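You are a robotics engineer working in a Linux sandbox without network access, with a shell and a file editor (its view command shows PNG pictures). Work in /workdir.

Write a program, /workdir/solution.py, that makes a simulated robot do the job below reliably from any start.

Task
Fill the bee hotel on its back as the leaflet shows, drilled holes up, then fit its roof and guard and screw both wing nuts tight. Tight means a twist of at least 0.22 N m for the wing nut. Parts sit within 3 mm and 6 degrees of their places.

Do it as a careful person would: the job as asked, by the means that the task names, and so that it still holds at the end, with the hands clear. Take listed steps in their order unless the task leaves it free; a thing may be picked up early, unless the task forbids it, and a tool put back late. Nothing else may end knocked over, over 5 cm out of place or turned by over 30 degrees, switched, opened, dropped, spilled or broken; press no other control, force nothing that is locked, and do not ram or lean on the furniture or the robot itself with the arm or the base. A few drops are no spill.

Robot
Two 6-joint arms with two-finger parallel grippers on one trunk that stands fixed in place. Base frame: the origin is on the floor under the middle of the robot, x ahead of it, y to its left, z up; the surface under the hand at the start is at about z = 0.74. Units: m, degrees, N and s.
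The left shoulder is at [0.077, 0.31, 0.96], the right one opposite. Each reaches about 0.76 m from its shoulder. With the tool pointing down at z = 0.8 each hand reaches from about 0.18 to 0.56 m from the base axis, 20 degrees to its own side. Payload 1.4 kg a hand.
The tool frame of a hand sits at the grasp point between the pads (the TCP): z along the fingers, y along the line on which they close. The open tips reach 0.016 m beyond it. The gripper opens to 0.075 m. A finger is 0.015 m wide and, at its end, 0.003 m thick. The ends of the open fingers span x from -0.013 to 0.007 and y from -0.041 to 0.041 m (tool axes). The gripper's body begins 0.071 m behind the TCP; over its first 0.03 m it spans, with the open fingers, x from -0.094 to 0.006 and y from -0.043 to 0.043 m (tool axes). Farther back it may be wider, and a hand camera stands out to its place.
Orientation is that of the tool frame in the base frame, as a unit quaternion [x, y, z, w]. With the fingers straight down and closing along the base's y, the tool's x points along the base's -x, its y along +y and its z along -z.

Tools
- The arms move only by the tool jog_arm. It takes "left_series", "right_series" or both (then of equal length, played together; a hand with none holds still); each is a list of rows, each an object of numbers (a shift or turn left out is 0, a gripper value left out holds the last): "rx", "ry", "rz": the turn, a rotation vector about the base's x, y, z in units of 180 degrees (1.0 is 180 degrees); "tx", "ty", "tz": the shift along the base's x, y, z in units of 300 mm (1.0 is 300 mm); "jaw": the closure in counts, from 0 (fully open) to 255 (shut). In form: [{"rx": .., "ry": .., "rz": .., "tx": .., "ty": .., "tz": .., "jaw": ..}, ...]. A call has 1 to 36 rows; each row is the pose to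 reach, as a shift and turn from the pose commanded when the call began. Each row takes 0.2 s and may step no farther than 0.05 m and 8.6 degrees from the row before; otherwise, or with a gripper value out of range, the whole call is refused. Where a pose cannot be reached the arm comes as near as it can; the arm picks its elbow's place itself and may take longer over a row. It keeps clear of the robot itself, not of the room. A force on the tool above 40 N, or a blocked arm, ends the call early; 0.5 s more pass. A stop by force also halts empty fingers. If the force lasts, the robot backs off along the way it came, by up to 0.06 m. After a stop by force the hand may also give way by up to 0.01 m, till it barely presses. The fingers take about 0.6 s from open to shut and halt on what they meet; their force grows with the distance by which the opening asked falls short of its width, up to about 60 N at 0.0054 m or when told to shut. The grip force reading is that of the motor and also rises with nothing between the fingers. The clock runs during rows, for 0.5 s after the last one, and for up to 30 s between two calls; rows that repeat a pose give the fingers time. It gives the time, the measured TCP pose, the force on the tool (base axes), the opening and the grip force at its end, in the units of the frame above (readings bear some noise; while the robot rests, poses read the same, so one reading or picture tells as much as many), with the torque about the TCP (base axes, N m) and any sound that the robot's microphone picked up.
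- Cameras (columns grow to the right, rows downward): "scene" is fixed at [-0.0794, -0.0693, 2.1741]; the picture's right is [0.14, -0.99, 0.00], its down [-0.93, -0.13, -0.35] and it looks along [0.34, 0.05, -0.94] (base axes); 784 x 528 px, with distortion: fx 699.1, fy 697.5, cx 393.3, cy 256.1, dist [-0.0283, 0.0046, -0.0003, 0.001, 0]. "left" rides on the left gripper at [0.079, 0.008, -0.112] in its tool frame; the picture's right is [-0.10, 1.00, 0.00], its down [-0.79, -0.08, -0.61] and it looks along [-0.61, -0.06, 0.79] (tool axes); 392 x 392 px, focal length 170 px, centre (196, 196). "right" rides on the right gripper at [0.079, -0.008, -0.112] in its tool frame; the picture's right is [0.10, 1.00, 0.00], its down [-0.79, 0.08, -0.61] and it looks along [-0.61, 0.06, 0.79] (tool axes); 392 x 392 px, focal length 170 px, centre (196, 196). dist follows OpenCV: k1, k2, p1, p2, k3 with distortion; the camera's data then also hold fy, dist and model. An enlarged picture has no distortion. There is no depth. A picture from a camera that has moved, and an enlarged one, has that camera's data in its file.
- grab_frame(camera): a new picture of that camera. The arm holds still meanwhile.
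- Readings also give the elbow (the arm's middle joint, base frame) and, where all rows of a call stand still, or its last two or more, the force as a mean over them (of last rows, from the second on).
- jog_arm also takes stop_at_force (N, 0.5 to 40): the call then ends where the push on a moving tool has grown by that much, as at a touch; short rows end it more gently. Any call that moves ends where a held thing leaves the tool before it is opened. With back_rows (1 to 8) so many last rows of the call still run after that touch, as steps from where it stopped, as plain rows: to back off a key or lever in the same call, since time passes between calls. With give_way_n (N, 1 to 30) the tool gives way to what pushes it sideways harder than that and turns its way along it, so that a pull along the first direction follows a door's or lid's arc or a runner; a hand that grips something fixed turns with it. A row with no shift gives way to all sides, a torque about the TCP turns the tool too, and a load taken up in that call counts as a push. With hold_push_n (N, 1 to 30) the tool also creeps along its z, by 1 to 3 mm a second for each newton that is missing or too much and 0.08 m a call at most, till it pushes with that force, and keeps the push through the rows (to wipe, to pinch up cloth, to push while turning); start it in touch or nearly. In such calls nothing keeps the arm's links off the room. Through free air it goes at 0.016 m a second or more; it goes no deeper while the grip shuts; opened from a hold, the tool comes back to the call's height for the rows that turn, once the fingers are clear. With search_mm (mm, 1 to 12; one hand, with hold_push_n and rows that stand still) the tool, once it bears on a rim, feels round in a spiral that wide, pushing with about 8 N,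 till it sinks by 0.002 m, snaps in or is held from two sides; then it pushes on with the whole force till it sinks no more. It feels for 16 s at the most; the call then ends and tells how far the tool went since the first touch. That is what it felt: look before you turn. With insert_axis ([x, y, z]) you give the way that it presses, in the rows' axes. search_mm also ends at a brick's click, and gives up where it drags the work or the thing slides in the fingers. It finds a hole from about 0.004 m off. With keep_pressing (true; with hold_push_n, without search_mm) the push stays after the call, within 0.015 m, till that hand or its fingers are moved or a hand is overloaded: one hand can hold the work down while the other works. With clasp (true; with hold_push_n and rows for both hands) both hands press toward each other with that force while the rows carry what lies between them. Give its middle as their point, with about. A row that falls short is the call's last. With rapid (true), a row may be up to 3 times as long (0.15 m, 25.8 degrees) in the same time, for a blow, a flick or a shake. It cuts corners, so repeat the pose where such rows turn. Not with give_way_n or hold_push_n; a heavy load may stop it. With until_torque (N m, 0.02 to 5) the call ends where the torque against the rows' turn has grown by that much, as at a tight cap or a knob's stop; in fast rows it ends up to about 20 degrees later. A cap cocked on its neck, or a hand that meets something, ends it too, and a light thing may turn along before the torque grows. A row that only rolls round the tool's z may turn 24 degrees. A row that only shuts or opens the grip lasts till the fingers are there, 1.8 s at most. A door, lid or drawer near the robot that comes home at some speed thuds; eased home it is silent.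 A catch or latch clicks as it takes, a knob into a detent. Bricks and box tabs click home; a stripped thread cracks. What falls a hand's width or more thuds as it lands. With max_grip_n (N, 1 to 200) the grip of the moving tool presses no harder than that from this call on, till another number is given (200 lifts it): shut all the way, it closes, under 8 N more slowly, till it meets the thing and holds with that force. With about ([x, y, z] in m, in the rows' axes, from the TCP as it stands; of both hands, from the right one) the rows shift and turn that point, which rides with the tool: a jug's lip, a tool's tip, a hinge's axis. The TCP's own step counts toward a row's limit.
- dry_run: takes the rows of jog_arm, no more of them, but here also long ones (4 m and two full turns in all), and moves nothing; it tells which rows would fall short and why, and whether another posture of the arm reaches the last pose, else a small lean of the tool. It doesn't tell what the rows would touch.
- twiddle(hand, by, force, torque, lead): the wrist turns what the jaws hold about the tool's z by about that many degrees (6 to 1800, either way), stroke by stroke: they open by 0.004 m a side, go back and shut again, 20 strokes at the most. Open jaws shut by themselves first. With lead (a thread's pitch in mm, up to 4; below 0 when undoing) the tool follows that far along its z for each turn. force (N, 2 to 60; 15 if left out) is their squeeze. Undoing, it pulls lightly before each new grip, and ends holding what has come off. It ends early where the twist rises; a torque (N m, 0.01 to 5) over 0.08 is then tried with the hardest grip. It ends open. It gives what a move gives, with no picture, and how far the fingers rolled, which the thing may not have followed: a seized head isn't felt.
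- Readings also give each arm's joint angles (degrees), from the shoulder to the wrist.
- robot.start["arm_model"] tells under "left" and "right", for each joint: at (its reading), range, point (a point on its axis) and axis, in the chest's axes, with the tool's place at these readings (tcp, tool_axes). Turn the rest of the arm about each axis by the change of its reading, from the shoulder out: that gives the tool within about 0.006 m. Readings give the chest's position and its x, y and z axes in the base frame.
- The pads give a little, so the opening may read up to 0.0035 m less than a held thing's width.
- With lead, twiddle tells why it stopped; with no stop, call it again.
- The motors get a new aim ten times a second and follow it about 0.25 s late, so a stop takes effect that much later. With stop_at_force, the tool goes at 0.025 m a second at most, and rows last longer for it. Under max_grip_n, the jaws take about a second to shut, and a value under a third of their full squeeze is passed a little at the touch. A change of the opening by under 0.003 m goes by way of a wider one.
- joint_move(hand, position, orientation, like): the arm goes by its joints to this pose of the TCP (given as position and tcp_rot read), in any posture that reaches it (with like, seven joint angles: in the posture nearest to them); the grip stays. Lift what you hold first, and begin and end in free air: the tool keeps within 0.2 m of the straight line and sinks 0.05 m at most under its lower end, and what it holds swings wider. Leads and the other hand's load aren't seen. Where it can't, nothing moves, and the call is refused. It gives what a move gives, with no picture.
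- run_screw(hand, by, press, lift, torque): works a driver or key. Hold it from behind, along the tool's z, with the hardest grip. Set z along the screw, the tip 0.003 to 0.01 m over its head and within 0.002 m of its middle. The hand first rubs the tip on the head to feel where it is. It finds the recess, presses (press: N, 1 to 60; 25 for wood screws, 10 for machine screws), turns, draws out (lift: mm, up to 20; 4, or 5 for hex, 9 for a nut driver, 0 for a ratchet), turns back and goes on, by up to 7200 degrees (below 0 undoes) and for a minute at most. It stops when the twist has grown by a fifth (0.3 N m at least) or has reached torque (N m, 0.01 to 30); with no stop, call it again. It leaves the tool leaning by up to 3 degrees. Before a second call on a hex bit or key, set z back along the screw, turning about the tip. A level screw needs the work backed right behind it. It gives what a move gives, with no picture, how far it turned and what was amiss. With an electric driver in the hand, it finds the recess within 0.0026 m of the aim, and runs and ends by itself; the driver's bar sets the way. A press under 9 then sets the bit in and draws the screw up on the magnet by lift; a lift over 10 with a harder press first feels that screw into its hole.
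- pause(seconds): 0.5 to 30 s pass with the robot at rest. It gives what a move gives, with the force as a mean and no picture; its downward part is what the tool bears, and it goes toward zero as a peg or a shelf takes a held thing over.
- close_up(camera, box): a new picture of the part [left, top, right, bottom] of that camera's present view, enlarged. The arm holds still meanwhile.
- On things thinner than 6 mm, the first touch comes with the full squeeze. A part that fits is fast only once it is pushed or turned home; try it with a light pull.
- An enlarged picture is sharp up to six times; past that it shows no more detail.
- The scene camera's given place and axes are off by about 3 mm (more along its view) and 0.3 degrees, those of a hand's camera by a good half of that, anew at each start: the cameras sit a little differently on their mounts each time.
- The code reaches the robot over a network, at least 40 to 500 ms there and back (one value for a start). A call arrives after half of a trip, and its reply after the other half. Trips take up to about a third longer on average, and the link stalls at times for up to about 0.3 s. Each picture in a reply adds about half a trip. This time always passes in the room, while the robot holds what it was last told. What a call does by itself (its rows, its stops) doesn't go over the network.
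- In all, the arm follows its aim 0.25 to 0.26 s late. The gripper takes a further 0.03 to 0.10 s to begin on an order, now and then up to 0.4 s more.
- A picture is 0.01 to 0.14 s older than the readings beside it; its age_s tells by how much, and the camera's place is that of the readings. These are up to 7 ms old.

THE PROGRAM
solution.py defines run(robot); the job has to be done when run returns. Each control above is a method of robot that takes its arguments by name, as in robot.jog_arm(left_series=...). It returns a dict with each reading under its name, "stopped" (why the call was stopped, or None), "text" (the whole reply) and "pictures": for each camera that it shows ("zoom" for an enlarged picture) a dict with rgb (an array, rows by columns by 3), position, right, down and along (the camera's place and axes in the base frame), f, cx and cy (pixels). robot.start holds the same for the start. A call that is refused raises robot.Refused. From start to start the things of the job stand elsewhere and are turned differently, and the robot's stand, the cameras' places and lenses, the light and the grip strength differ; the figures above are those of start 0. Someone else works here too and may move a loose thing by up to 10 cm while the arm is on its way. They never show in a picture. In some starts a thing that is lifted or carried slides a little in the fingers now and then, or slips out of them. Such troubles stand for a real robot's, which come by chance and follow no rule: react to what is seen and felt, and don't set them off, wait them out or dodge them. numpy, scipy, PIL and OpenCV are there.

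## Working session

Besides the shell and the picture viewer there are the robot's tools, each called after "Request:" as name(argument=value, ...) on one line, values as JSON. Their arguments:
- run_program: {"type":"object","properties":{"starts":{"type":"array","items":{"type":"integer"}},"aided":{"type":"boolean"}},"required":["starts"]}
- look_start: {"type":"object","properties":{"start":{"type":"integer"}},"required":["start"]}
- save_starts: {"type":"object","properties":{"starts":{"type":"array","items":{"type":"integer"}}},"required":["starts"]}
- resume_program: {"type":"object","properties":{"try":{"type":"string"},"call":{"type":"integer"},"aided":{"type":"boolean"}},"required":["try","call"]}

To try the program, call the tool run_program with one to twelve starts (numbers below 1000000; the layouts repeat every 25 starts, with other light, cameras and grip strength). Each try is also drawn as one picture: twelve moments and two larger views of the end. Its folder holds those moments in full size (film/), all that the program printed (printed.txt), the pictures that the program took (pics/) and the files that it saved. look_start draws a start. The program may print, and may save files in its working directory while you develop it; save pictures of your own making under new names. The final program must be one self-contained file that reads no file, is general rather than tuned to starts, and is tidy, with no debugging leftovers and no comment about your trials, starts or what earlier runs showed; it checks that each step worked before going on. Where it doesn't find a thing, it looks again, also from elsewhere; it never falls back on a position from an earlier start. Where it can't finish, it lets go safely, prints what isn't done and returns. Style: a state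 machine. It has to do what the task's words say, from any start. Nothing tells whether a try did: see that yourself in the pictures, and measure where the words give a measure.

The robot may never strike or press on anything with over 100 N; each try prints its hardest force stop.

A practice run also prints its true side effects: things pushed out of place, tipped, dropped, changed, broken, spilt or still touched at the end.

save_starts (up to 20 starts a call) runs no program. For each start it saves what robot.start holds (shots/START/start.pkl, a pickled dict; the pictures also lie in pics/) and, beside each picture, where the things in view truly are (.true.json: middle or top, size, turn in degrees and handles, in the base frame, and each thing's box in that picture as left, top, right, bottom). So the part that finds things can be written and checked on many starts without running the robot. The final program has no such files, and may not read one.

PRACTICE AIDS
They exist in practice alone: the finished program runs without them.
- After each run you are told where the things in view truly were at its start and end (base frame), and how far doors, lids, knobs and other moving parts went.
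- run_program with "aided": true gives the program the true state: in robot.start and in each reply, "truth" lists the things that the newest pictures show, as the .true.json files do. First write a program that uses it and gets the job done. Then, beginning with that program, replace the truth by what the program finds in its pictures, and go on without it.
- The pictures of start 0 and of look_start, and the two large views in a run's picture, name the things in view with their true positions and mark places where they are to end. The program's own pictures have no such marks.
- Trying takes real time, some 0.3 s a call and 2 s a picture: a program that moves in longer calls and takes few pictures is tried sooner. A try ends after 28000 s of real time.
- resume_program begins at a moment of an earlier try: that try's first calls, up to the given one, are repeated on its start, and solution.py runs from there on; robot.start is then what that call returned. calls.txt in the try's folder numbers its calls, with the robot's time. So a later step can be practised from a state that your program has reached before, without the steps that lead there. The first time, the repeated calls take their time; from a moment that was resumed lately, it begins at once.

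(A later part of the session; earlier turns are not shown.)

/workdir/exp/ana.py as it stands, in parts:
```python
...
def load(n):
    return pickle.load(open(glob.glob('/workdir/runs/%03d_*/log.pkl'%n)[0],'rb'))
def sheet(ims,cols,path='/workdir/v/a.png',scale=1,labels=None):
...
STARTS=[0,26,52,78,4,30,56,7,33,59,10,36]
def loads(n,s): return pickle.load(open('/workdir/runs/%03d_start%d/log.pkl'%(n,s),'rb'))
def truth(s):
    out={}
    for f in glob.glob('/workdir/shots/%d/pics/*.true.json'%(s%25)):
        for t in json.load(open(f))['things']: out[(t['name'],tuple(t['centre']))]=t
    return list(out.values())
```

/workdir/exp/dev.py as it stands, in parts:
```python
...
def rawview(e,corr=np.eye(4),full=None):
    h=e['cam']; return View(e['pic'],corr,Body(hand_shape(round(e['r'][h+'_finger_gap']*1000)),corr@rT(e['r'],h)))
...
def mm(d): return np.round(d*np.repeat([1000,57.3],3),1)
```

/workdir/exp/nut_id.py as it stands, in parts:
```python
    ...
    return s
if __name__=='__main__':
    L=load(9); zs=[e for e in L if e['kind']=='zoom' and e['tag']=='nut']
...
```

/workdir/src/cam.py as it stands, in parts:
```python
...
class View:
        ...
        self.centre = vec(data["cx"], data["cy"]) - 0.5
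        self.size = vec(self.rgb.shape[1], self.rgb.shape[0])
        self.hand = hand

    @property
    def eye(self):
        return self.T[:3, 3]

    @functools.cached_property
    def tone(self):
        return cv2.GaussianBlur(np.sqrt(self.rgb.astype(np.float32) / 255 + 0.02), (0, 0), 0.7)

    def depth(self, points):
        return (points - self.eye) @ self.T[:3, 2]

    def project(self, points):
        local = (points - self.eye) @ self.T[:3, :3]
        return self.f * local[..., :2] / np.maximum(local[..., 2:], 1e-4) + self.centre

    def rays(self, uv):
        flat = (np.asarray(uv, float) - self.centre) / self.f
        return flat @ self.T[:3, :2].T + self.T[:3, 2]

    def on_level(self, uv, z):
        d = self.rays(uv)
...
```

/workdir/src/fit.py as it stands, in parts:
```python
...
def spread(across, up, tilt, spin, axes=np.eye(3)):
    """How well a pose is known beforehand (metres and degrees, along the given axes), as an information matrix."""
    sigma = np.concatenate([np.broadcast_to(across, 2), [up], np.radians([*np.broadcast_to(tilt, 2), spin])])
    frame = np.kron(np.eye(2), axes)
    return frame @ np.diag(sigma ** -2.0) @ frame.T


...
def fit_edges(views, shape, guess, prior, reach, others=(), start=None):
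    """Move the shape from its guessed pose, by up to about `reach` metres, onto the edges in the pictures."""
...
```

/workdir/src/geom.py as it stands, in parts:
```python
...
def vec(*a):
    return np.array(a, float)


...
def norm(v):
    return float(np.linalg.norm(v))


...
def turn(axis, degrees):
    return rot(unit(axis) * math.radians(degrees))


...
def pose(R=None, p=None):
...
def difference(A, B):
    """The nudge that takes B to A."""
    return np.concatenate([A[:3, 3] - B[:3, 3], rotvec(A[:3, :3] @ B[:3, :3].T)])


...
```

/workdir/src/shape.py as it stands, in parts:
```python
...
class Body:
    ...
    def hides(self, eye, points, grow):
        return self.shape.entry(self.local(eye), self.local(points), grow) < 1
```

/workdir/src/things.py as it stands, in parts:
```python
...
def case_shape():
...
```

```bash
cd /workdir && cat src/things.py src/cam.py src/fit.py
```

```text
from shape import *
import functools

TABLE, TRAY = 0.74, 0.748
LENGTH = 0.058
RIM, FLOOR, PEG_TOP, STUD_TOP, STUD_X = 0.072, 0.012, 0.038, 0.094, 0.0786
CANE_PEGS = [(-0.0365 + i * 0.0212, -0.031 + j * 0.0135) for j in (1, -1) for i in (1, 0, -1)]
TUBE_PEGS = [(0.0365 + i * 0.016, 0.031 + j * 0.01325) for j in (1, -1) for i in (1, -1)]
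LUG_TOP, LEDGE = 0.0587, 0.0055
GUARD_PLATE = 0.007


def case_shape():
    s = Shape(0.005)
    outer, inner, groove, half = (0.085, 0.074), (0.0691, 0.0583), (0.0741, 0.0632), 0.0046
    s.box(-outer[0], outer[0], -outer[1], outer[1], 0, FLOOR, False)
    for a in (-1, 1):
        s.box(a * groove[0], a * outer[0], -outer[1], outer[1], 0, RIM, False)
        s.box(-outer[0], outer[0], a * groove[1], a * outer[1], 0, RIM, False)
        for b in (-1, 1):
            s.box(a * inner[0], a * outer[0], b * half, b * outer[1], 0, RIM, False)
            s.box(a * half, a * outer[0], b * inner[1], b * outer[1], 0, RIM, False)
            s.path([(a * x, b * y) for x, y in ((groove[0], 0), (groove[0], half), (inner[0], half), inner,
                                                (half, inner[1]), (half, groove[1]), (0, groove[1]))], RIM)
            s.line((a * outer[0], b * outer[1], 0), (a * outer[0], b * outer[1], RIM))
            s.line((a * inner[0], b * half, FLOOR), (a * inner[0], b * half, RIM))
            s.line((a * half, b * inner[1], FLOOR), (a * half, b * inner[1], RIM))
        s.cylinder(a * STUD_X, 0, 0.0029, RIM, STUD_TOP)
        s.prism([(a * 0.017, 0.074), (a * 0.027, 0.074), (a * 0.028, 0.083), (a * 0.0117, 0.083)], 0, LUG_TOP, False)
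    for pegs, radius in ((CANE_PEGS, 0.0047), (TUBE_PEGS, 0.0082)):
        for x, y in pegs:
            s.cylinder(x, y, radius, FLOOR, PEG_TOP - 0.0008)
            s.ring(x, y, PEG_TOP, radius - 0.0009)
    s.box(0.0353, 0.0377, -inner[1], -0.005, FLOOR, 0.032, False)
    for z in (0, RIM):
        s.path([(a * outer[0], b * outer[1]) for a, b in ((1, 1), (-1, 1), (-1, -1), (1, -1), (1, 1))], z)
    return s


def divider_shape(half, notch_up):
    s, t, n = Shape(), 0.0039, 0.0047
    edge, root, back = (LENGTH, LENGTH - 0.0292, 0) if notch_up else (0, 0.0292, LENGTH)
    outline = [(-half, back), (half, back), (half, edge), (n, edge), (n, root), (-n, root), (-n, edge), (-half, edge)]
    s.plate(outline, t)
    s.box(-half, half, -t, t, root, back, False)
    for a in (-1, 1):
        s.box(a * n, a * half, -t, t, 0, LENGTH, False)
    return s


def pipe_shape(radius, bore):
    s = Shape(0.003)
    s.cylinder(0, 0, radius, 0, LENGTH)
    for z, inward in ((0, 0.0005), (LENGTH, -0.0005)):
        s.ring(0, 0, z + inward, radius - 0.0002)
        s.ring(0, 0, z, bore)
    return s


def block_shape():
    s = Shape()
    s.box(-0.0144, 0.0144, -0.0254, 0.0254, 0, LENGTH)
    return s


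def log_shape():
    s = Shape()
    s.cylinder(0, 0, 0.025, 0, LENGTH)
    for z in (0.0003, LENGTH - 0.0003):
        s.ring(0, 0, z, 0.0248)
    return s


ROOF_FOOT, ROOF_APEX, ROOF_BOARD, ROOF_TOP = 0.0868, 0.0461, 0.0092, 0.0865


def roof_shape():
    s = Shape(0.005)
    s.prism([(-ROOF_FOOT, 0), (ROOF_FOOT, 0), (0, ROOF_APEX)], 0, 0.06)
    s.prism([(-0.0103, 0), (-0.0157, -0.009), (0.0157, -0.009), (0.0103, 0)], 0, 0.06)
    out = unit([ROOF_APEX, ROOF_FOOT])
    end = vec(0.0983, ROOF_APEX * (1 - 0.0983 / ROOF_FOOT))
    for a in (-1, 1):
        s.prism([(0, ROOF_APEX), end * (a, 1), (end + out * ROOF_BOARD) * (a, 1),
                 (0, ROOF_APEX + ROOF_BOARD / out[1])], 0, ROOF_TOP)
    return s


def guard_shape():
    s = Shape(0.005)
    outer, inner, bar = (0.0868, 0.0719), (0.0712, 0.0602), 0.009
    for z in (0, GUARD_PLATE):
        s.path([(a * outer[0], b * outer[1]) for a, b in ((1, 1), (-1, 1), (-1, -1), (1, -1), (1, 1))], z)
        for b in (-1, 1):
            s.path([(a * inner[0], b * y) for a, y in ((1, bar), (-1, bar), (-1, inner[1]), (1, inner[1]), (1, bar))], z)
    for a in (-1, 1):
        s.box(a * inner[0], a * outer[0], -outer[1], outer[1], 0, GUARD_PLATE, False)
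        s.box(-outer[0], outer[0], a * inner[1], a * outer[1], 0, GUARD_PLATE, False)
        s.ring(a * STUD_X, 0, GUARD_PLATE, 0.0035)
    s.box(-outer[0], outer[0], -bar, bar, 0, GUARD_PLATE, False)
    s.box(-0.0287, 0.0287, -0.0056, 0.0056, GUARD_PLATE, 0.0223)
    return s


def nut_shape():
    s = Shape(0.002)
    s.cylinder(0, 0, 0.0072, 0, 0.0115)
    for z in (0, 0.0115):
        s.ring(0, 0, z, 0.0071)
        s.ring(0, 0, z, 0.0036)
    for a in (-1, 1):
        wing = [(a * x, z) for x, z in ((0.0072, 0.0028), (0.0119, 0.0043), (0.0177, 0.0127), (0.0162, 0.0203),
                                        (0.0114, 0.0203), (0.0072, 0.0115))]
        s.plate(wing, 0.0016)
        s.solid([(x, y, z) for x, z in wing for y in (-0.0016, 0.0016)])
    return s


FINGER = ((0.016, -0.005, 0.0045, 0.0022), (-0.015, -0.029, 0.007, 0.0068), (-0.06, -0.08, 0.009, 0.024))


@functools.lru_cache(None)
def hand_shape(gap_mm):
    """The fingers, each a thin tip on a thick root, and the gripper's body, in the tool frame."""
    s = Shape()
    for side in (-1, 1):
        for pair in zip(FINGER, FINGER[1:]):
            s.solid([(x, side * (gap_mm / 2000 + y), z) for z, x0, x1, thick in pair for x in (x0, x1) for y in (0, thick)])
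    s.box(-0.094, 0.009, -0.06, 0.06, -0.2, -0.061, False)
    return s
from geom import *
import functools


class View:
    """A hand camera's picture. T has the columns right, down, along and the eye; `hand` hides part of it."""

    def __init__(self, data, correction, hand):
        self.rgb = np.asarray(data["rgb"])
        self.T = correction @ camera_pose(data)
        self.f = float(data["f"])
        self.centre = vec(data["cx"], data["cy"]) - 0.5
        self.size = vec(self.rgb.shape[1], self.rgb.shape[0])
        self.hand = hand

    @property
    def eye(self):
        return self.T[:3, 3]

    def tone(self):
        return cv2.GaussianBlur(np.sqrt(self.rgb.astype(np.float32) / 255 + 0.02), (0, 0), 0.7)

    def depth(self, points):
        return (points - self.eye) @ self.T[:3, 2]

    def project(self, points):
        local = (points - self.eye) @ self.T[:3, :3]
        return self.f * local[..., :2] / np.maximum(local[..., 2:], 1e-4) + self.centre

    def rays(self, uv):
        flat = (np.asarray(uv, float) - self.centre) / self.f
        return flat @ self.T[:3, :2].T + self.T[:3, 2]

    def on_level(self, uv, z):
        d = self.rays(uv)
        return self.eye + d * ((z - self.eye[2]) / d[..., 2])[..., None]

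    def across(self, points, tangents):
        """Pixels of edge points, the edges' normals there, and pixels along these per metre of a point's shift."""
        uv = self.project(points)
        along = self.project(points + 1e-4 * tangents) - uv
        normals = np.stack([-along[:, 1], along[:, 0]], 1) / (np.linalg.norm(along, axis=1)[:, None] + 1e-12)
        local = np.column_stack([self.f * normals, -(normals * (uv - self.centre)).sum(1)])
        return uv, normals, local @ self.T[:3, :3].T / self.depth(points)[:, None]

    def shows(self, points, others=()):
        """Which points lie in the picture, hidden neither by the hand nor by the other bodies."""
        uv = self.project(points)
        shown = (self.depth(points) > 0.02) & (uv > 3).all(1) & (uv < self.size - 4).all(1)
        if shown.any():
            shown &= ~self.hand.hides(self.eye, points, 0.0015)
            sight = unit(points.mean(0) - self.eye)
            for body in others:
                aside = norm(cross(body.middle - self.eye, sight))
                if aside < body.shape.radius + np.ptp(points, axis=0).max():
                    shown &= ~body.hides(self.eye, points, 0.0003)
        return shown


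def camera_pose(data):
    return pose(orthonormal(np.array([data["right"], data["down"], data["along"]], float).T), data["position"])
from cam import *
from things import *


def spread(across, up, tilt, spin, axes=np.eye(3)):
    """How well a pose is known beforehand (metres and degrees, along the given axes), as an information matrix."""
    sigma = np.concatenate([np.broadcast_to(across, 2), [up], np.radians([*np.broadcast_to(tilt, 2), spin])])
    frame = np.kron(np.eye(2), axes)
    return frame @ np.diag(sigma ** -2.0) @ frame.T


class Fit(Body):
    """A shape laid on its edges in pictures: `quality` is the share of them that were met, `seen` the share in view."""

    def __init__(self, shape, T, quality=0.0, seen=0.0, information=None):
        super().__init__(shape, T)
        self.quality, self.seen, self.information = quality, seen, information


def visible_edges(view, body, others):
    """The body's edge points and directions that the picture can show, and their share of all that face the eye."""
    eye = body.local(view.eye)
    points, tangents = body.shape.edges(eye)
    facing = body.shape.entry(eye, points, -0.0003) >= 1
    sight = (points - eye) / np.linalg.norm(points - eye, axis=1)[:, None]
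    facing &= np.abs((sight * tangents).sum(1)) < 0.97
    points, tangents = points[facing], tangents[facing]
    world = apply(body.T, points)
    shown = view.shows(world, others)
    return points[shown], tangents[shown], float(shown.mean())


def edge_peaks(view, uv, normals, reach):
    """Along each normal: the offsets of the sharp edges within reach, and how much each one counts."""
    steps = np.arange(-reach - 3, reach + 3.01, 0.5, dtype=np.float32)
    along = np.stack([normals[:, 1], -normals[:, 0]], 1)
    grid = (uv[:, None] + normals[:, None] * steps[None, :, None]).astype(np.float32)
    slopes = []
    for k in (-1.3, 1.3):
        line = cv2.remap(view.tone, grid + (k * along[:, None]).astype(np.float32), None, cv2.INTER_LINEAR,
                         borderMode=cv2.BORDER_REPLICATE)
        slopes.append(line[:, 2:] - line[:, :-2])
    slope = np.sqrt(np.maximum((slopes[0] * slopes[1]).sum(2), 0))
    before, here, after = slope[:, 3:-5], slope[:, 4:-4], slope[:, 5:-3]
    sharp = np.maximum(here - 0.6 * np.minimum(slope[:, :-8], slope[:, 8:]), 0) * ((here >= after) & (here > before))
    offsets = steps[5:-5] + 0.25 * np.clip((before - after) / np.minimum(before - 2 * here + after, -1e-9), -1, 1)
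    best = np.argsort(-sharp, axis=1)[:, :4]
    sharp = np.take_along_axis(sharp, best, 1)
    return np.take_along_axis(offsets, best, 1), sharp ** 2 / (sharp ** 2 + 0.014 ** 2) * (1 + np.minimum(sharp, 0.1) * 3)


def fit_edges(views, shape, guess, prior, reach, others=(), start=None):
    """Move the shape from its guessed pose, by up to about `reach` metres, onto the edges in the pictures."""
    T = guess if start is None else start
    for stage in (1.0, 0.5, 0.0):
        rows, offsets, weights, widths, seen = [], [], [], [], 0.0
        for view in views:
            points, tangents, share = visible_edges(view, Body(shape, T), others)
            seen = max(seen, share)
            if len(points) < 4:
                continue
            world = apply(T, points)
            uv, normals, pull = view.across(world, tangents @ T[:3, :3].T)
            pixels = float(np.clip(stage * reach * np.median(np.linalg.norm(pull, axis=1)), 2.5, 24))
            found = edge_peaks(view, uv, normals, round(pixels))
            rows.append(np.hstack([pull, np.cross(world - T[:3, 3], pull)]))
            offsets.append(found[0])
            weights.append(found[1])
            widths.append(np.full(len(uv), pixels))
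        if not rows:
            return Fit(shape, T)
        rows, offsets, weights, widths = (np.concatenate(a) for a in (rows, offsets, weights, widths))
        step, back = np.zeros(6), difference(guess, T)
        for narrow in (0.6, 0.45, 0.3, 0.22, 0.15):
            sigma = np.maximum(widths * narrow, 0.75)
            votes = weights * np.exp(-0.5 * ((offsets - (rows @ step)[:, None]) / sigma[:, None]) ** 2)
            total = votes.sum(1)
            trust = total / (total + 0.25) / sigma ** 2
            information = rows.T @ (rows * trust[:, None])
            target = (votes * offsets).sum(1) / (total + 1e-9)
            step = np.linalg.solve(information + prior, rows.T @ (trust * target) + prior @ back)
        T = nudged(T, step)
    return Fit(shape, T, float(np.minimum(votes.max(1), 1).mean()), seen, information)
```

```bash
cd /workdir && cat exp/dev.py exp/ana.py exp/drv.py solution.py
```

```text
import sys; sys.path[:0]=['/workdir/src','/workdir/exp']
from ana import *
from fit import *
from cam import View
def rawview(e,corr=np.eye(4),full=None):
    h=e['cam']; return View(e['pic'],corr,Body(hand_shape(round(e['r'][h+'_finger_gap']*1000)),corr@rT(e['r'],h)))
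def draw(v,bodies,scale=2,others=(),col=(0,255,255)):
    im=cv2.resize(v.rgb,None,fx=scale,fy=scale,interpolation=cv2.INTER_CUBIC)
    for b in bodies:
        P,_,_=visible_edges(v,b,[o for o in others if o is not b])
        for u in v.project(apply(b.T,P)): cv2.circle(im,(int((u[0]+.5)*scale*16-8),int((u[1]+.5)*scale*16-8)),14,col,-1,cv2.LINE_AA,4)
    return im
def mm(d): return np.round(d*np.repeat([1000,57.3],3),1)
import sys; sys.path.insert(0,'/workdir/src'); sys.path.insert(0,'/workdir/exp')
from drv import *
import glob
from PIL import Image
np.set_printoptions(precision=4,suppress=True,linewidth=200)
def load(n):
    return pickle.load(open(glob.glob('/workdir/runs/%03d_*/log.pkl'%n)[0],'rb'))
def sheet(ims,cols,path='/workdir/v/a.png',scale=1,labels=None):
    ims=[cv2.resize(np.ascontiguousarray(i),None,fx=scale,fy=scale,interpolation=cv2.INTER_CUBIC if scale>1 else cv2.INTER_AREA) if scale!=1 else np.array(i) for i in ims]
    h=max(i.shape[0] for i in ims); w=max(i.shape[1] for i in ims); rows=(len(ims)+cols-1)//cols
    W=np.zeros((rows*h,cols*w,3),np.uint8)
    for k,i in enumerate(ims):
        if i.ndim==2: i=np.repeat(i[...,None],3,2)
        i=np.ascontiguousarray(i)
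        cv2.putText(i,str(labels[k] if labels else k),(3,14),0,0.5,(0,255,255),1)
        W[(k//cols)*h:(k//cols)*h+i.shape[0],(k%cols)*w:(k%cols)*w+i.shape[1]]=i
    Image.fromarray(W).save(path)
def rT(r,h): return pose(quat_matrix(r[h+'_tcp_rot']),r[h+'_position'])
def rq(r,h): return np.array(r[h+'_joint angles'])[[0,1,3,4,5,6]]
import json
STARTS=[0,26,52,78,4,30,56,7,33,59,10,36]
def loads(n,s): return pickle.load(open('/workdir/runs/%03d_start%d/log.pkl'%(n,s),'rb'))
def truth(s):
    out={}
    for f in glob.glob('/workdir/shots/%d/pics/*.true.json'%(s%25)):
        for t in json.load(open(f))['things']: out[(t['name'],tuple(t['centre']))]=t
    return list(out.values())
import sys; sys.path.insert(0,'/workdir/src')
from kin import *
from oldcam import *
import pickle, time
class D:
    def __init__(s, robot):
        s.robot=robot; s.log=[]; s.r=robot.start; s.cmd={h:s.T(h) for h in ('left','right')}
        s.log.append(dict(kind='start',r=robot.start))
    def T(s,h): return pose(quat_matrix(s.r[h+'_tcp_rot']),s.r[h+'_position'])
    def q(s,h): return np.array(s.r[h+'_joint angles'])[[0,1,3,4,5,6]]
    def rows(s,h,Ts,jaw=None):
        rows=[]
        for T in Ts:
            d=difference(T,s.cmd[h]); row=dict(tx=d[0]/.3,ty=d[1]/.3,tz=d[2]/.3,rx=d[3]/math.pi,ry=d[4]/math.pi,rz=d[5]/math.pi)
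            if jaw is not None: row['jaw']=jaw
            rows.append({k:float(v) for k,v in row.items()})
        return rows
    def play(s,h,Ts,jaw=None,tag='',**kw):
        r=s.robot.jog_arm(**{h+'_series':s.rows(h,Ts,jaw)},**kw); s.r=r; s.cmd[h]=Ts[-1].copy()
        if r['stopped']: print('stopped',r['stopped']); s.cmd[h]=s.T(h)
        s.log.append(dict(kind='move',h=h,cmd=Ts[-1].copy(),r=r,tag=tag)); return r
    def go(s,h,T,step=0.045,astep=8,hold=0,**kw):
        A=s.cmd[h]; d=difference(T,A); n=int(max(1,math.ceil(norm(d[:3])/step),math.ceil(math.degrees(norm(d[3:]))/astep)))
        Ts=[between(A,T,(i+1)/n) for i in range(n)]+[T]*hold
        while Ts: r=s.play(h,Ts[:36],**kw); Ts=Ts[36:]
        return r
    def grab(s,c,tag=''):
        p=s.robot.grab_frame(camera=c); s.log.append(dict(kind='pic',cam=c,pic=p['pictures'][c],r=s.r,tag=tag,truth=p.get('truth'))); return View(p['pictures'][c])
    def zoom(s,c,box,tag=''):
        p=s.robot.close_up(camera=c,box=[float(b) for b in box]); s.log.append(dict(kind='zoom',cam=c,pic=p['pictures']['zoom'],r=s.r,tag=tag,box=box,truth=p.get('truth'))); return View(p['pictures']['zoom'])
    def zoom_at(s,c,v,p,size,tag=''):
        uv=v.project(p); half=v.fx*size/2/((p-v.eye)@v.T[:3,2]); half=min(half,v.height/2-1)
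        u=np.clip(uv[0],half,v.width-half); w=np.clip(uv[1],half,v.height-half)
        return s.zoom(c,[u-half,w-half,u+half,w+half],tag)
    def save(s): pickle.dump(s.log,open('log.pkl','wb'))
def at(h,p,lean,roll=0,daz=0):
    return pose(tool_axes(heading(np.array(p)-ARM_BASE[h])+daz,lean,roll),p)
def goq(d,h,q1,hold=0,speed=1.0,**kw):
    q0=inverse(h,d.cmd[h]); n=1
    while True:
        Ts=[forward(h,q0+(q1-q0)*(i+1)/n) for i in range(n)]
        ds=[difference(b,a) for a,b in zip([d.cmd[h]]+Ts,Ts)]
        if max(norm(x[:3]) for x in ds)<0.048*speed and max(norm(x[3:]) for x in ds)<0.145*speed: break
        n+=1
    Ts+=[Ts[-1]]*hold
    while Ts: r=d.play(h,Ts[:36],**kw); Ts=Ts[36:]
    for k in r:
        if 'reach' in k: print(k,r[k]); d.cmd[h]=d.T(h)
    return r
def goT(d,h,T,**kw): return goq(d,h,inverse(h,T),**kw)
def jm(d,h,T):
    r=d.robot.joint_move(hand=h,position=[float(x) for x in T[:3,3]],orientation=[float(x) for x in matrix_quat(T[:3,:3])]); d.r=r; d.cmd[h]=T.copy()
    d.log.append(dict(kind='move',h=h,cmd=T.copy(),r=r,tag='jm'))
def pause(d,h,t,tag='pause'):
    r=d.robot.pause(seconds=t); d.r=r; d.log.append(dict(kind='move',h=h,cmd=d.cmd[h].copy(),r=r,tag=tag))
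import sys; sys.path.insert(0,'/workdir/exp')
from drv import *
import time
def both(d,Ts,hold=4):
    qs={h:(inverse(h,d.cmd[h]),inverse(h,T)) for h,T in Ts.items()}; n=2
    while True:
        s=(1-np.cos(np.arange(n+1)/n*np.pi))/2; s=.5*s+.5*np.arange(n+1)/n
        P={h:[forward(h,a+(b-a)*x) for x in s] for h,(a,b) in qs.items()}
        ds=[difference(b,a) for p in P.values() for a,b in zip(p,p[1:])]
        if max(norm(x[:3]) for x in ds)<0.048 and max(norm(x[3:]) for x in ds)<0.145: break
        n+=1
    r=d.robot.jog_arm(**{h+'_series':d.rows(h,(p[1:]+[p[-1]]*hold)[:36]) for h,p in P.items()}); d.r=r
    for h in P: d.cmd[h]=P[h][-1]
    for k in r:
        if 'reach' in k:
            print(k,r[k])
            for h in P: d.cmd[h]=d.T(h)
def cam_at(h,r,az,lean,z,roll=0):
    R=tool_axes(az*-MIRROR[h],lean,roll); a=math.radians(az*-MIRROR[h]); c=ARM_BASE[h]+r*vec(math.cos(a),math.sin(a),0); c[2]=z
    return pose(R,c-R@vec(.079,0,-.113))
def run(robot):
    t0=time.time(); d=D(robot)
    seq=[(.24,-5,-5,1.09),(.32,-35,5,1.08),(.36,-25,25,1.06),(.36,15,25,1.06),(.32,15,5,1.08),(.26,35,-5,1.09),(.27,-55,-5,1.09)]
    park=(.22,60,0,1.12)
    both(d,{h:cam_at(h,*park) for h in ('left','right')},0)
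    for h in ('left','right'):
        for s in seq:
            both(d,{h:cam_at(h,*s)}); d.grab(h,'survey')
            for box in ([0,0,196,196],[98,0,294,196],[196,0,392,196]): d.zoom(h,box,'tile')
        both(d,{h:cam_at(h,*park)},0)
    d.save(); print('real',t0,time.time())
```

View /workdir/start0/pics/000_scene.png

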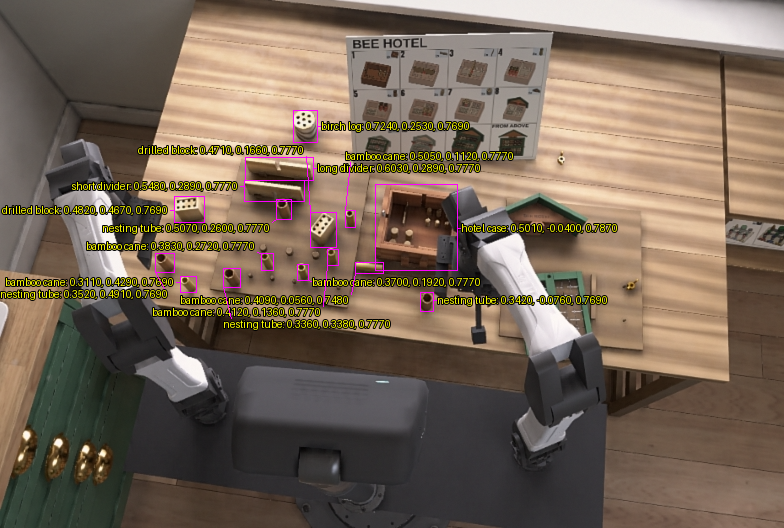

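```bash
cd /workdir && ls runs shots/0 shots/0/pics pics v | head -100; python3 -c "
import json
d=json.load(open('shots/0/pics/'+__import__('os').listdir('shots/0/pics')[0].split('.')[0]+'.true.json'))
print(d.keys()); 
for t in d['things']: print(t)
"
```

```text
pics:

runs:
002_start0
003_start0
004_start7
005_start7
006_start7
007_start7
008_start7
009_start7
010_start7
011_start0
012_start0
012_start10
012_start26
012_start30
012_start33
012_start36
012_start4
012_start52
012_start56
012_start59
012_start7
012_start78

shots/0:
pics
start.pkl

shots/0/pics:
000_left.json
000_left.png
000_left.true.json
000_right.json
000_right.png
000_right.true.json
000_scene.json
000_scene.png
000_scene.true.json

v:
Cs.pkl
Cs2.pkl
Cs3.pkl
a.png
b.png
dict_keys(['time_s', 'things'])
{'name': 'hotel case', 'centre': [0.501, -0.04, 0.787], 'size': [0.17, 0.157, 0.094], 'yaw': 89.0, 'tilt': 0, 'foot_top_z': [0.74, 0.834], 'box': [375, 184, 457, 270]}
{'name': 'long divider', 'centre': [0.603, 0.289, 0.777], 'size': [0.147, 0.008, 0.058], 'yaw': -90.0, 'tilt': 0, 'foot_top_z': [0.748, 0.806], 'box': [245, 157, 313, 180]}
{'name': 'short divider', 'centre': [0.548, 0.289, 0.777], 'size': [0.125, 0.008, 0.058], 'yaw': -90.0, 'tilt': 0, 'foot_top_z': [0.748, 0.806], 'box': [244, 180, 304, 201]}
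{'name': 'bamboo cane', 'centre': [0.505, 0.112, 0.777], 'size': [0.018, 0.018, 0.058], 'yaw': 65.0, 'tilt': 0, 'foot_top_z': [0.748, 0.806], 'box': [345, 210, 355, 227]}
{'name': 'bamboo cane', 'centre': [0.37, 0.192, 0.777], 'size': [0.018, 0.018, 0.058], 'yaw': 174.0, 'tilt': 0, 'foot_top_z': [0.748, 0.806], 'box': [297, 264, 308, 280]}
{'name': 'bamboo cane', 'centre': [0.409, 0.056, 0.748], 'size': [0.018, 0.018, 0.058], 'yaw': -180.0, 'tilt': 90, 'foot_top_z': [0.737, 0.76], 'box': [355, 262, 383, 273]}
{'name': 'bamboo cane', 'centre': [0.383, 0.272, 0.777], 'size': [0.018, 0.018, 0.058], 'yaw': 92.0, 'tilt': 0, 'foot_top_z': [0.748, 0.806], 'box': [261, 253, 273, 270]}
{'name': 'bamboo cane', 'centre': [0.311, 0.429, 0.769], 'size': [0.018, 0.018, 0.058], 'yaw': 45.0, 'tilt': 0, 'foot_top_z': [0.74, 0.798], 'box': [180, 276, 196, 292]}
{'name': 'bamboo cane', 'centre': [0.412, 0.136, 0.777], 'size': [0.018, 0.018, 0.058], 'yaw': 176.0, 'tilt': 0, 'foot_top_z': [0.748, 0.806], 'box': [327, 249, 338, 265]}
{'name': 'nesting tube', 'centre': [0.507, 0.26, 0.777], 'size': [0.024, 0.024, 0.058], 'yaw': -23.0, 'tilt': 0, 'foot_top_z': [0.748, 0.806], 'box': [276, 199, 291, 219]}
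{'name': 'nesting tube', 'centre': [0.336, 0.338, 0.777], 'size': [0.024, 0.024, 0.058], 'yaw': 165.0, 'tilt': 0, 'foot_top_z': [0.748, 0.806], 'box': [223, 268, 240, 287]}
{'name': 'nesting tube', 'centre': [0.352, 0.491, 0.769], 'size': [0.024, 0.024, 0.058], 'yaw': -104.0, 'tilt': 0, 'foot_top_z': [0.74, 0.798], 'box': [155, 253, 174, 272]}
{'name': 'nesting tube', 'centre': [0.342, -0.076, 0.769], 'size': [0.024, 0.024, 0.058], 'yaw': 135.0, 'tilt': 0, 'foot_top_z': [0.74, 0.798], 'box': [420, 292, 433, 311]}
{'name': 'drilled block', 'centre': [0.471, 0.166, 0.777], 'size': [0.029, 0.051, 0.058], 'yaw': 64.0, 'tilt': 0, 'foot_top_z': [0.748, 0.806], 'box': [310, 212, 336, 247]}
{'name': 'drilled block', 'centre': [0.482, 0.467, 0.769], 'size': [0.029, 0.051, 0.058], 'yaw': 15.0, 'tilt': 0, 'foot_top_z': [0.74, 0.798], 'box': [174, 196, 204, 222]}
{'name': 'birch log', 'centre': [0.724, 0.253, 0.769], 'size': [0.05, 0.05, 0.058], 'yaw': 136.0, 'tilt': 0, 'foot_top_z': [0.74, 0.798], 'box': [293, 110, 317, 142]}
```

```bash
cd /workdir && cat > exp/t6.py <<'E'
from dev import *
s=int(sys.argv[1]); L=loads(12,s)
ims=[e['pic']['rgb'] for e in L if e['kind']=='pic']
sheet(ims,5,scale=0.8)
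E
cd exp && OMP_NUM_THREADS=1 python3 t6.py 0 && cat t5.py
```

```text
from dev import *
import time
S=case_shape(); ims=[]
for s in STARTS:
    t=[t for t in truth(s) if t['name']=='hotel case'][0]; R=turn(Z,t['yaw']); W=pose(R,vec(*t['centre'][:2],.74)-R@vec(0,.0045,0))
    zs=[e for e in loads(12,s) if e['kind']=='pic']; out=[]
    for k in (1,8):
        v=rawview(zs[k]); t0=time.time(); fs=[]
        for dx in (-.02,0,.02):
            for dy in (-.02,0,.02): fs.append(fit_edges([v],S,W,spread(.02,.01,3,3),.008,start=shifted(W,vec(dx,dy,0))))
        f=max(fs,key=lambda f:f.quality); f=fit_edges([v],S,W,spread(.02,.01,3,3),.004,start=f.T)
        out.append('%.2f %.2f %s'%(f.quality,np.median([g.quality for g in fs]),mm(difference(f.T,W))))
        ims.append(draw(v,[f],2)[:450,150:634])
    print(s,*out,'%.3f'%((time.time()-t0)/10))
sheet(ims[:6],3)
```

View /workdir/v/a.png

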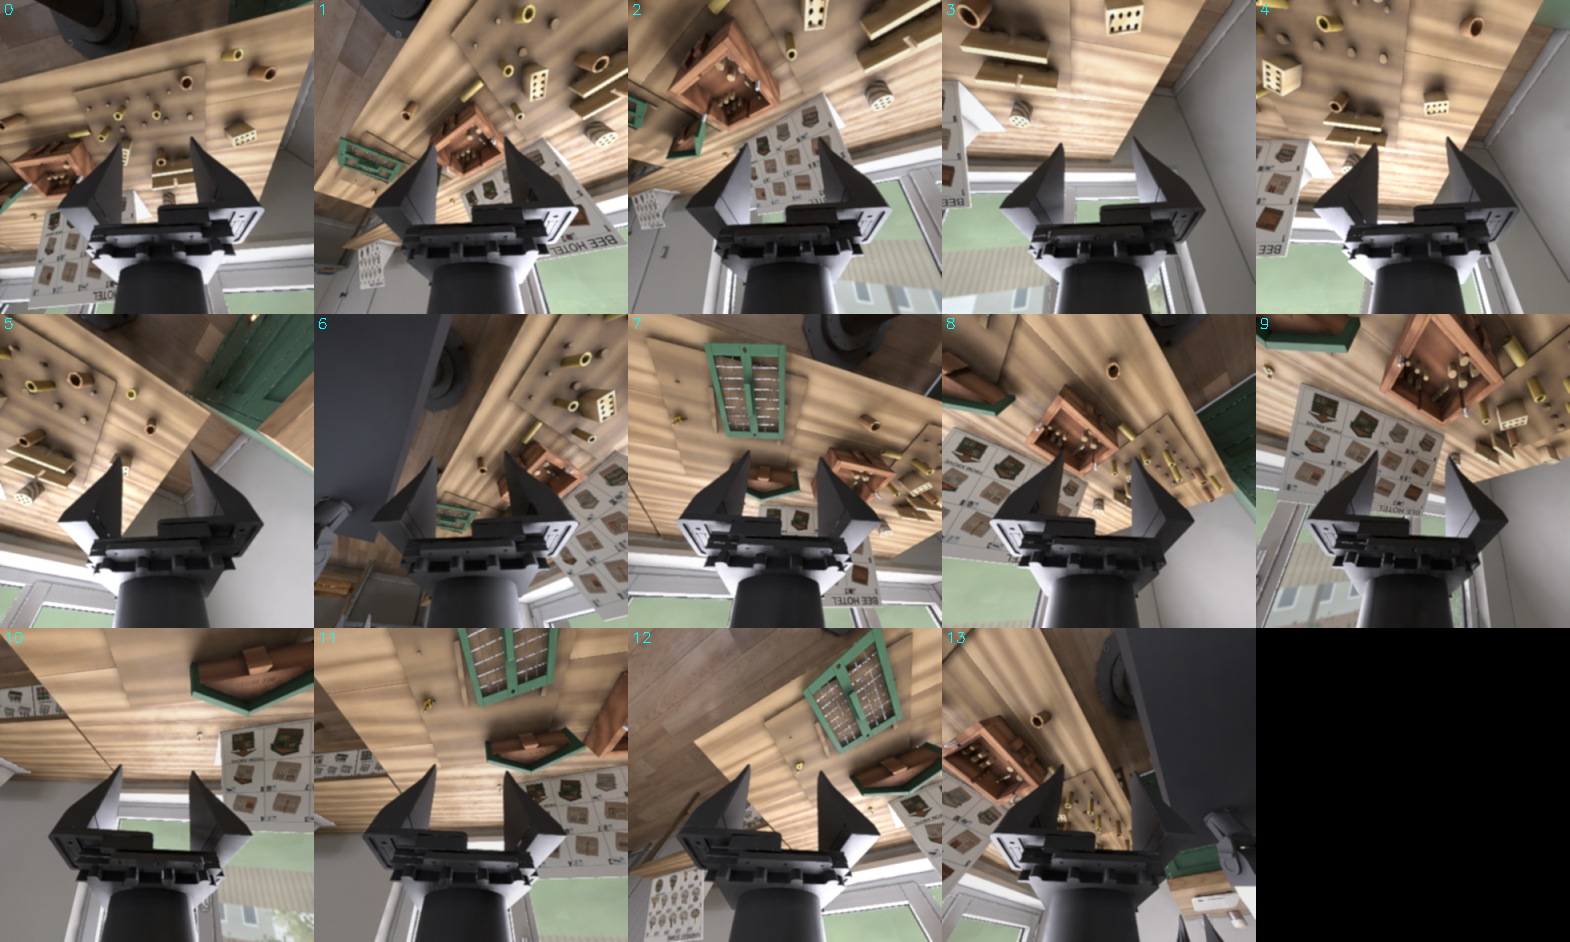

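```bash
ls -la /workdir/v
```

```text
total 2664
drwxr-xr-x 2 agent agent    4096 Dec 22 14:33 .
drwxr-xr-x 9 agent agent    4096 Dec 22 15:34 ..
-rw-r--r-- 1 agent agent    7162 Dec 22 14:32 Cs.pkl
-rw-r--r-- 1 agent agent    7973 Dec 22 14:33 Cs2.pkl
-rw-r--r-- 1 agent agent    7973 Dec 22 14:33 Cs3.pkl
-rw-r--r-- 1 agent agent 1780670 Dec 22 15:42 a.png
-rw-r--r-- 1 agent agent  909770 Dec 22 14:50 b.png
```

```bash
cd /workdir
python3 - <<'E'
import re
p='/workdir/src/cam.py'
s=open(p).read()
s=s.replace('''    def depth(self, points):''','''    @functools.cached_property
    def clear(self):
        """1 where the hand leaves the picture free."""
        u, v = np.meshgrid(*((np.arange(64) + 0.5) * n / 64 - 0.5 for n in self.size))
        far = self.eye + 0.3 * self.rays(np.stack([u.ravel(), v.ravel()], 1))
        free = ~self.hand.hides(self.eye, far, 0.003).reshape(64, 64)
        return cv2.resize(free.astype(np.float32), tuple(self.size.astype(int)))

    def depth(self, points):''')
open(p,'w').write(s)
E
cat > src/plan.py <<'E'
from fit import *


class Plan:
    """Pictures laid on one level and averaged, as if seen from straight above; rows run along x, columns along y."""

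    def __init__(self, views, z, low, high, cell):
        self.z, self.low, self.cell = z, np.array(low, float), cell
        x, y = np.meshgrid(*(np.arange(a, b, cell, dtype=np.float32) for a, b in zip(low, high)), indexing="ij")
        grid = np.stack([x, y, np.full_like(x, z)], -1)
        self.weight = np.full(x.shape, 1e-6, np.float32)
        self.colour, self.edges = np.zeros((*x.shape, 3), np.float32), np.zeros((*x.shape, 3), np.float32)
        for view in views:
            uv, depth = view.project(grid).astype(np.float32), view.depth(grid)
            weight = cv2.remap(view.clear, uv, None, cv2.INTER_LINEAR) * (depth > 0.03)
            if weight.max() < 0.5:
                continue
            steep = (view.eye[2] - z) / np.linalg.norm(grid - view.eye, axis=2)
            pixel = np.maximum(depth, 0.03) / view.f
            weight = cv2.erode(weight.astype(np.float32), np.ones((3, 3))) * steep ** 3 / (0.5 + (pixel / cell) ** 2)
            tone = cv2.remap(view.tone, uv, None, cv2.INTER_LINEAR, borderMode=cv2.BORDER_REPLICATE)
            dx, dy = (cv2.Sobel(tone, cv2.CV_32F, *order, scale=0.25) for order in ((0, 1), (1, 0)))
            xx, yy, xy = (dx * dx).sum(2), (dy * dy).sum(2), (dx * dy).sum(2)
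            edges = np.stack([xx - yy, 2 * xy, xx + yy], -1) / (xx + yy + 0.12 ** 2)[..., None]
            self.weight += weight
            self.colour += weight[..., None] * tone
            self.edges += weight[..., None] * edges
        self.colour /= self.weight[..., None]
        self.edges /= self.weight[..., None] + 0.02

    def place(self, index):
        return vec(*(self.low + np.array(index) * self.cell), self.z)
E
cat > exp/t7.py <<'E'
from dev import *
from plan import *
import time
ims=[]
for s in STARTS[:12]:
    zs=[e for e in loads(12,s) if e['kind']=='pic']
    t0=time.time(); p=Plan([rawview(zs[1])],0.812,(0.25,-0.25),(0.7,0.25),0.0025); 
    c=(np.clip(p.colour**2-.02,0,1)*255).astype(np.uint8); e=np.repeat((p.edges[...,2:]*255).astype(np.uint8),3,2)
    ims+=[c[::-1,::-1],e[::-1,::-1]]
print(time.time()-t0)
sheet(ims,6)
E
cd exp && OMP_NUM_THREADS=1 python3 t7.py
```

```text
0.010380029678344727
```

View /workdir/v/a.png

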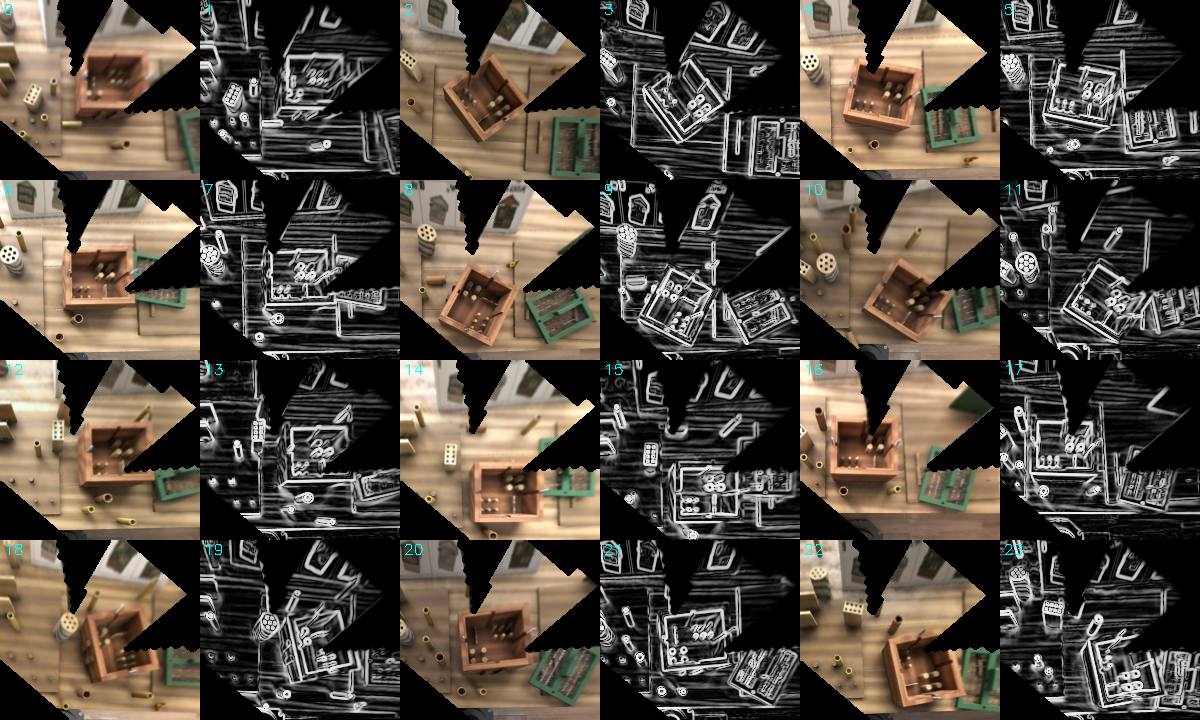

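```bash
cd /workdir && cat >> src/plan.py <<'E'

    @functools.cached_property
    def chroma(self):
        """Redness and yellowness of each cell, measured from those of the table top, which fills most of the plan."""
        r, g, b = np.log(self.colour + 0.05).transpose(2, 0, 1)
        both = np.stack([r - g, g - b], -1)
        known = self.weight > 0.02
        return (both - np.median(both[known], axis=0)) * known[..., None]

    def mean_over(self, layer, offsets, weights=None):
        """For each cell, the mean of a layer over the cells at these offsets from it."""
        half = int(np.abs(offsets).max() / self.cell) + 2
        kernel = np.zeros((2 * half + 1,) * 2, np.float32)
        at = offsets[:, :2] / self.cell + half
        low = np.floor(at).astype(int)
        for step in ((0, 0), (0, 1), (1, 0), (1, 1)):
            share = np.abs(1 - np.array(step) - (at - low)).prod(1)
            np.add.at(kernel, tuple((low + step).T), share * (1 if weights is None else weights) / len(at))
        return cv2.filter2D(np.ascontiguousarray(layer, np.float32), -1, kernel, borderType=cv2.BORDER_CONSTANT)

    def outline_score(self, points, tangents):
        """For each cell, how well the edges run along an outline laid there."""
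        c, s = tangents[:, 0], tangents[:, 1]
        return (self.mean_over(self.edges[..., 0], points, s * s - c * c)
                + self.mean_over(self.edges[..., 1], points, -2 * c * s))


def top_outline(shape, level):
    keep = (np.abs(shape.points[:, 2] - level) < 0.001) & (np.abs(shape.tangents[:, 2]) < 0.1)
    return shape.points[keep], shape.tangents[keep]


def patch(half_x, half_y, step):
    return np.stack(np.meshgrid(np.linspace(-half_x, half_x, round(2 * half_x / step) + 1),
                                np.linspace(-half_y, half_y, round(2 * half_y / step) + 1), 0), -1).reshape(-1, 3)


def peaks(score, apart, count):
    """The highest local maxima of a map, at least `apart` cells from each other."""
    score, found = score.copy(), []
    for _ in range(count):
        i, j = np.unravel_index(np.argmax(score), score.shape)
        found.append((float(score[i, j]), (i, j)))
        cv2.circle(score, (int(j), int(i)), int(apart), -9.0, -1)
    return found
E
cat > exp/t7.py <<'E'
from dev import *
from plan import *
import time
S=case_shape(); P,Tn=top_outline(S,RIM)
def find_case(v):
    p=Plan([v],0.812,(0.2,-0.3),(0.75,0.3),0.003)
    red=np.clip((p.chroma[...,0]-0.5*p.chroma[...,1]-0.02)/0.06,0,1)
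    p.edges=cv2.GaussianBlur(p.edges,(0,0),0.7)
    yaws=np.arange(0,180,6); sc=np.array([p.outline_score(P@turn(Z,a).T,Tn@turn(Z,a).T)+0.5*p.mean_over(red,patch(.08,.07,.004)@turn(Z,a).T) for a in yaws])
    fs=[]
    for val,ij in peaks(sc.max(0),3,3):
        a=yaws[sc[:,ij[0],ij[1]].argmax()]
        for k in range(4):
            G=pose(turn(Z,a+90*k),p.place(ij)-RIM*Z); f=fit_edges([v],S,G,spread(.02,.012,3,5),.008); f=fit_edges([v],S,G,spread(.02,.012,3,5),.004,start=f.T); fs.append(f)
    fs.sort(key=lambda f:-f.quality); return fs,red
if __name__=='__main__':
  ims=[]
  for s in STARTS[:12]:
    t=[t for t in truth(s) if t['name']=='hotel case'][0]; R=turn(Z,t['yaw']); W=pose(R,vec(*t['centre'][:2],.74)-R@vec(0,.0045,0))
    zs=[e for e in loads(12,s) if e['kind']=='pic']
    for k in (1,8):
        t0=time.time(); v=rawview(zs[k]); fs,red=find_case(v); f=fs[0]
        other=[g.quality for g in fs if abs(difference(g.T,f.T)[5])>1]
        print(s,k,'%.2f %.2f seen %.2f'%(f.quality,max(other),f.seen),mm(difference(f.T,W)),'%.2f'%(time.time()-t0))
        ims.append((red[::-1,::-1]*255).astype(np.uint8))
  sheet(ims,8,scale=.7)
E
cd exp && OMP_NUM_THREADS=1 python3 t7.py
```

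```text
0 1 0.69 0.63 seen 0.89 [-3.5  0.9 -2.7  0.3  1.1  0.5] 0.57
0 8 0.75 0.66 seen 0.92 [ -6.8 -23.2  -7.5  -2.2   2.7  -3.4] 0.57
26 1 0.89 0.73 seen 0.95 [  0.2 -14.1   1.   -2.2   0.1  -2.6] 0.67
26 8 0.85 0.74 seen 0.90 [ 4.7  1.3  0.7  0.3 -0.  -1.6] 0.65
52 1 0.89 0.76 seen 0.98 [-4.5 -6.5 -0.5 -2.   1.3  2.1] 0.56
52 8 0.82 0.76 seen 0.92 [ 3.  -7.4 -5.2 -0.8 -1.8 -3.5] 0.57
78 1 0.85 0.76 seen 0.98 [-11.    3.6  -1.   -0.8   1.7   1. ] 0.60
78 8 0.82 0.59 seen 0.91 [10.1 26.6  8.8  3.4 -3.   2.2] 0.61
4 1 0.88 0.71 seen 1.00 [-13.   19.1  -2.    2.4   4.5   1.4] 0.54
4 8 0.86 0.72 seen 0.94 [ 0.4 14.4  3.   2.2 -0.6 -0.9] 0.57
30 1 0.86 0.75 seen 0.98 [ 12.8 -12.9   2.7  -0.7  -3.1  -0.2] 0.72
30 8 0.86 0.69 seen 1.00 [ 5.8 -7.3 -1.  -2.3 -1.1  3.2] 0.66
56 1 0.81 0.73 seen 0.91 [-0.7  3.5 -1.6 -0.   0.5  1.2] 0.62
56 8 0.86 0.74 seen 0.97 [-10.  -13.5  -1.7  -1.1   2.1  -0.7] 0.55
7 1 0.79 0.62 seen 0.97 [ 7.1 -4.2  1.9 -0.1 -1.2  1.5] 0.55
7 8 0.84 0.71 seen 0.99 [ 9.1 15.3  3.2  1.3 -3.3 -1.1] 0.58
33 1 0.83 0.71 seen 0.98 [-1.4  9.  -4.   1.   1.  -0.1] 0.55
33 8 0.83 0.76 seen 0.75 [ 4.1  2.4 -2.4 -1.  -2.   0.7] 0.51
59 1 0.82 0.73 seen 0.87 [-4.6  3.5 -1.8  0.4  0.7 -2.3] 0.52
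59 8 0.85 0.70 seen 0.98 [10.1  9.8  4.1  0.6 -2.7  1.7] 0.54
10 1 0.85 0.72 seen 0.98 [  2.9 -15.2   5.   -2.8  -1.1   1.2] 0.53
10 8 0.83 0.73 seen 0.93 [-4.  -9.8 -1.6 -0.3  1.8 -1. ] 0.53
36 1 0.87 0.56 seen 0.96 [-9.3 -7.4  8.6 -2.4  2.8  2.2] 0.51
36 8 0.85 0.75 seen 1.00 [-1.   2.2  0.6 -0.1 -0.   1.5] 0.49
```

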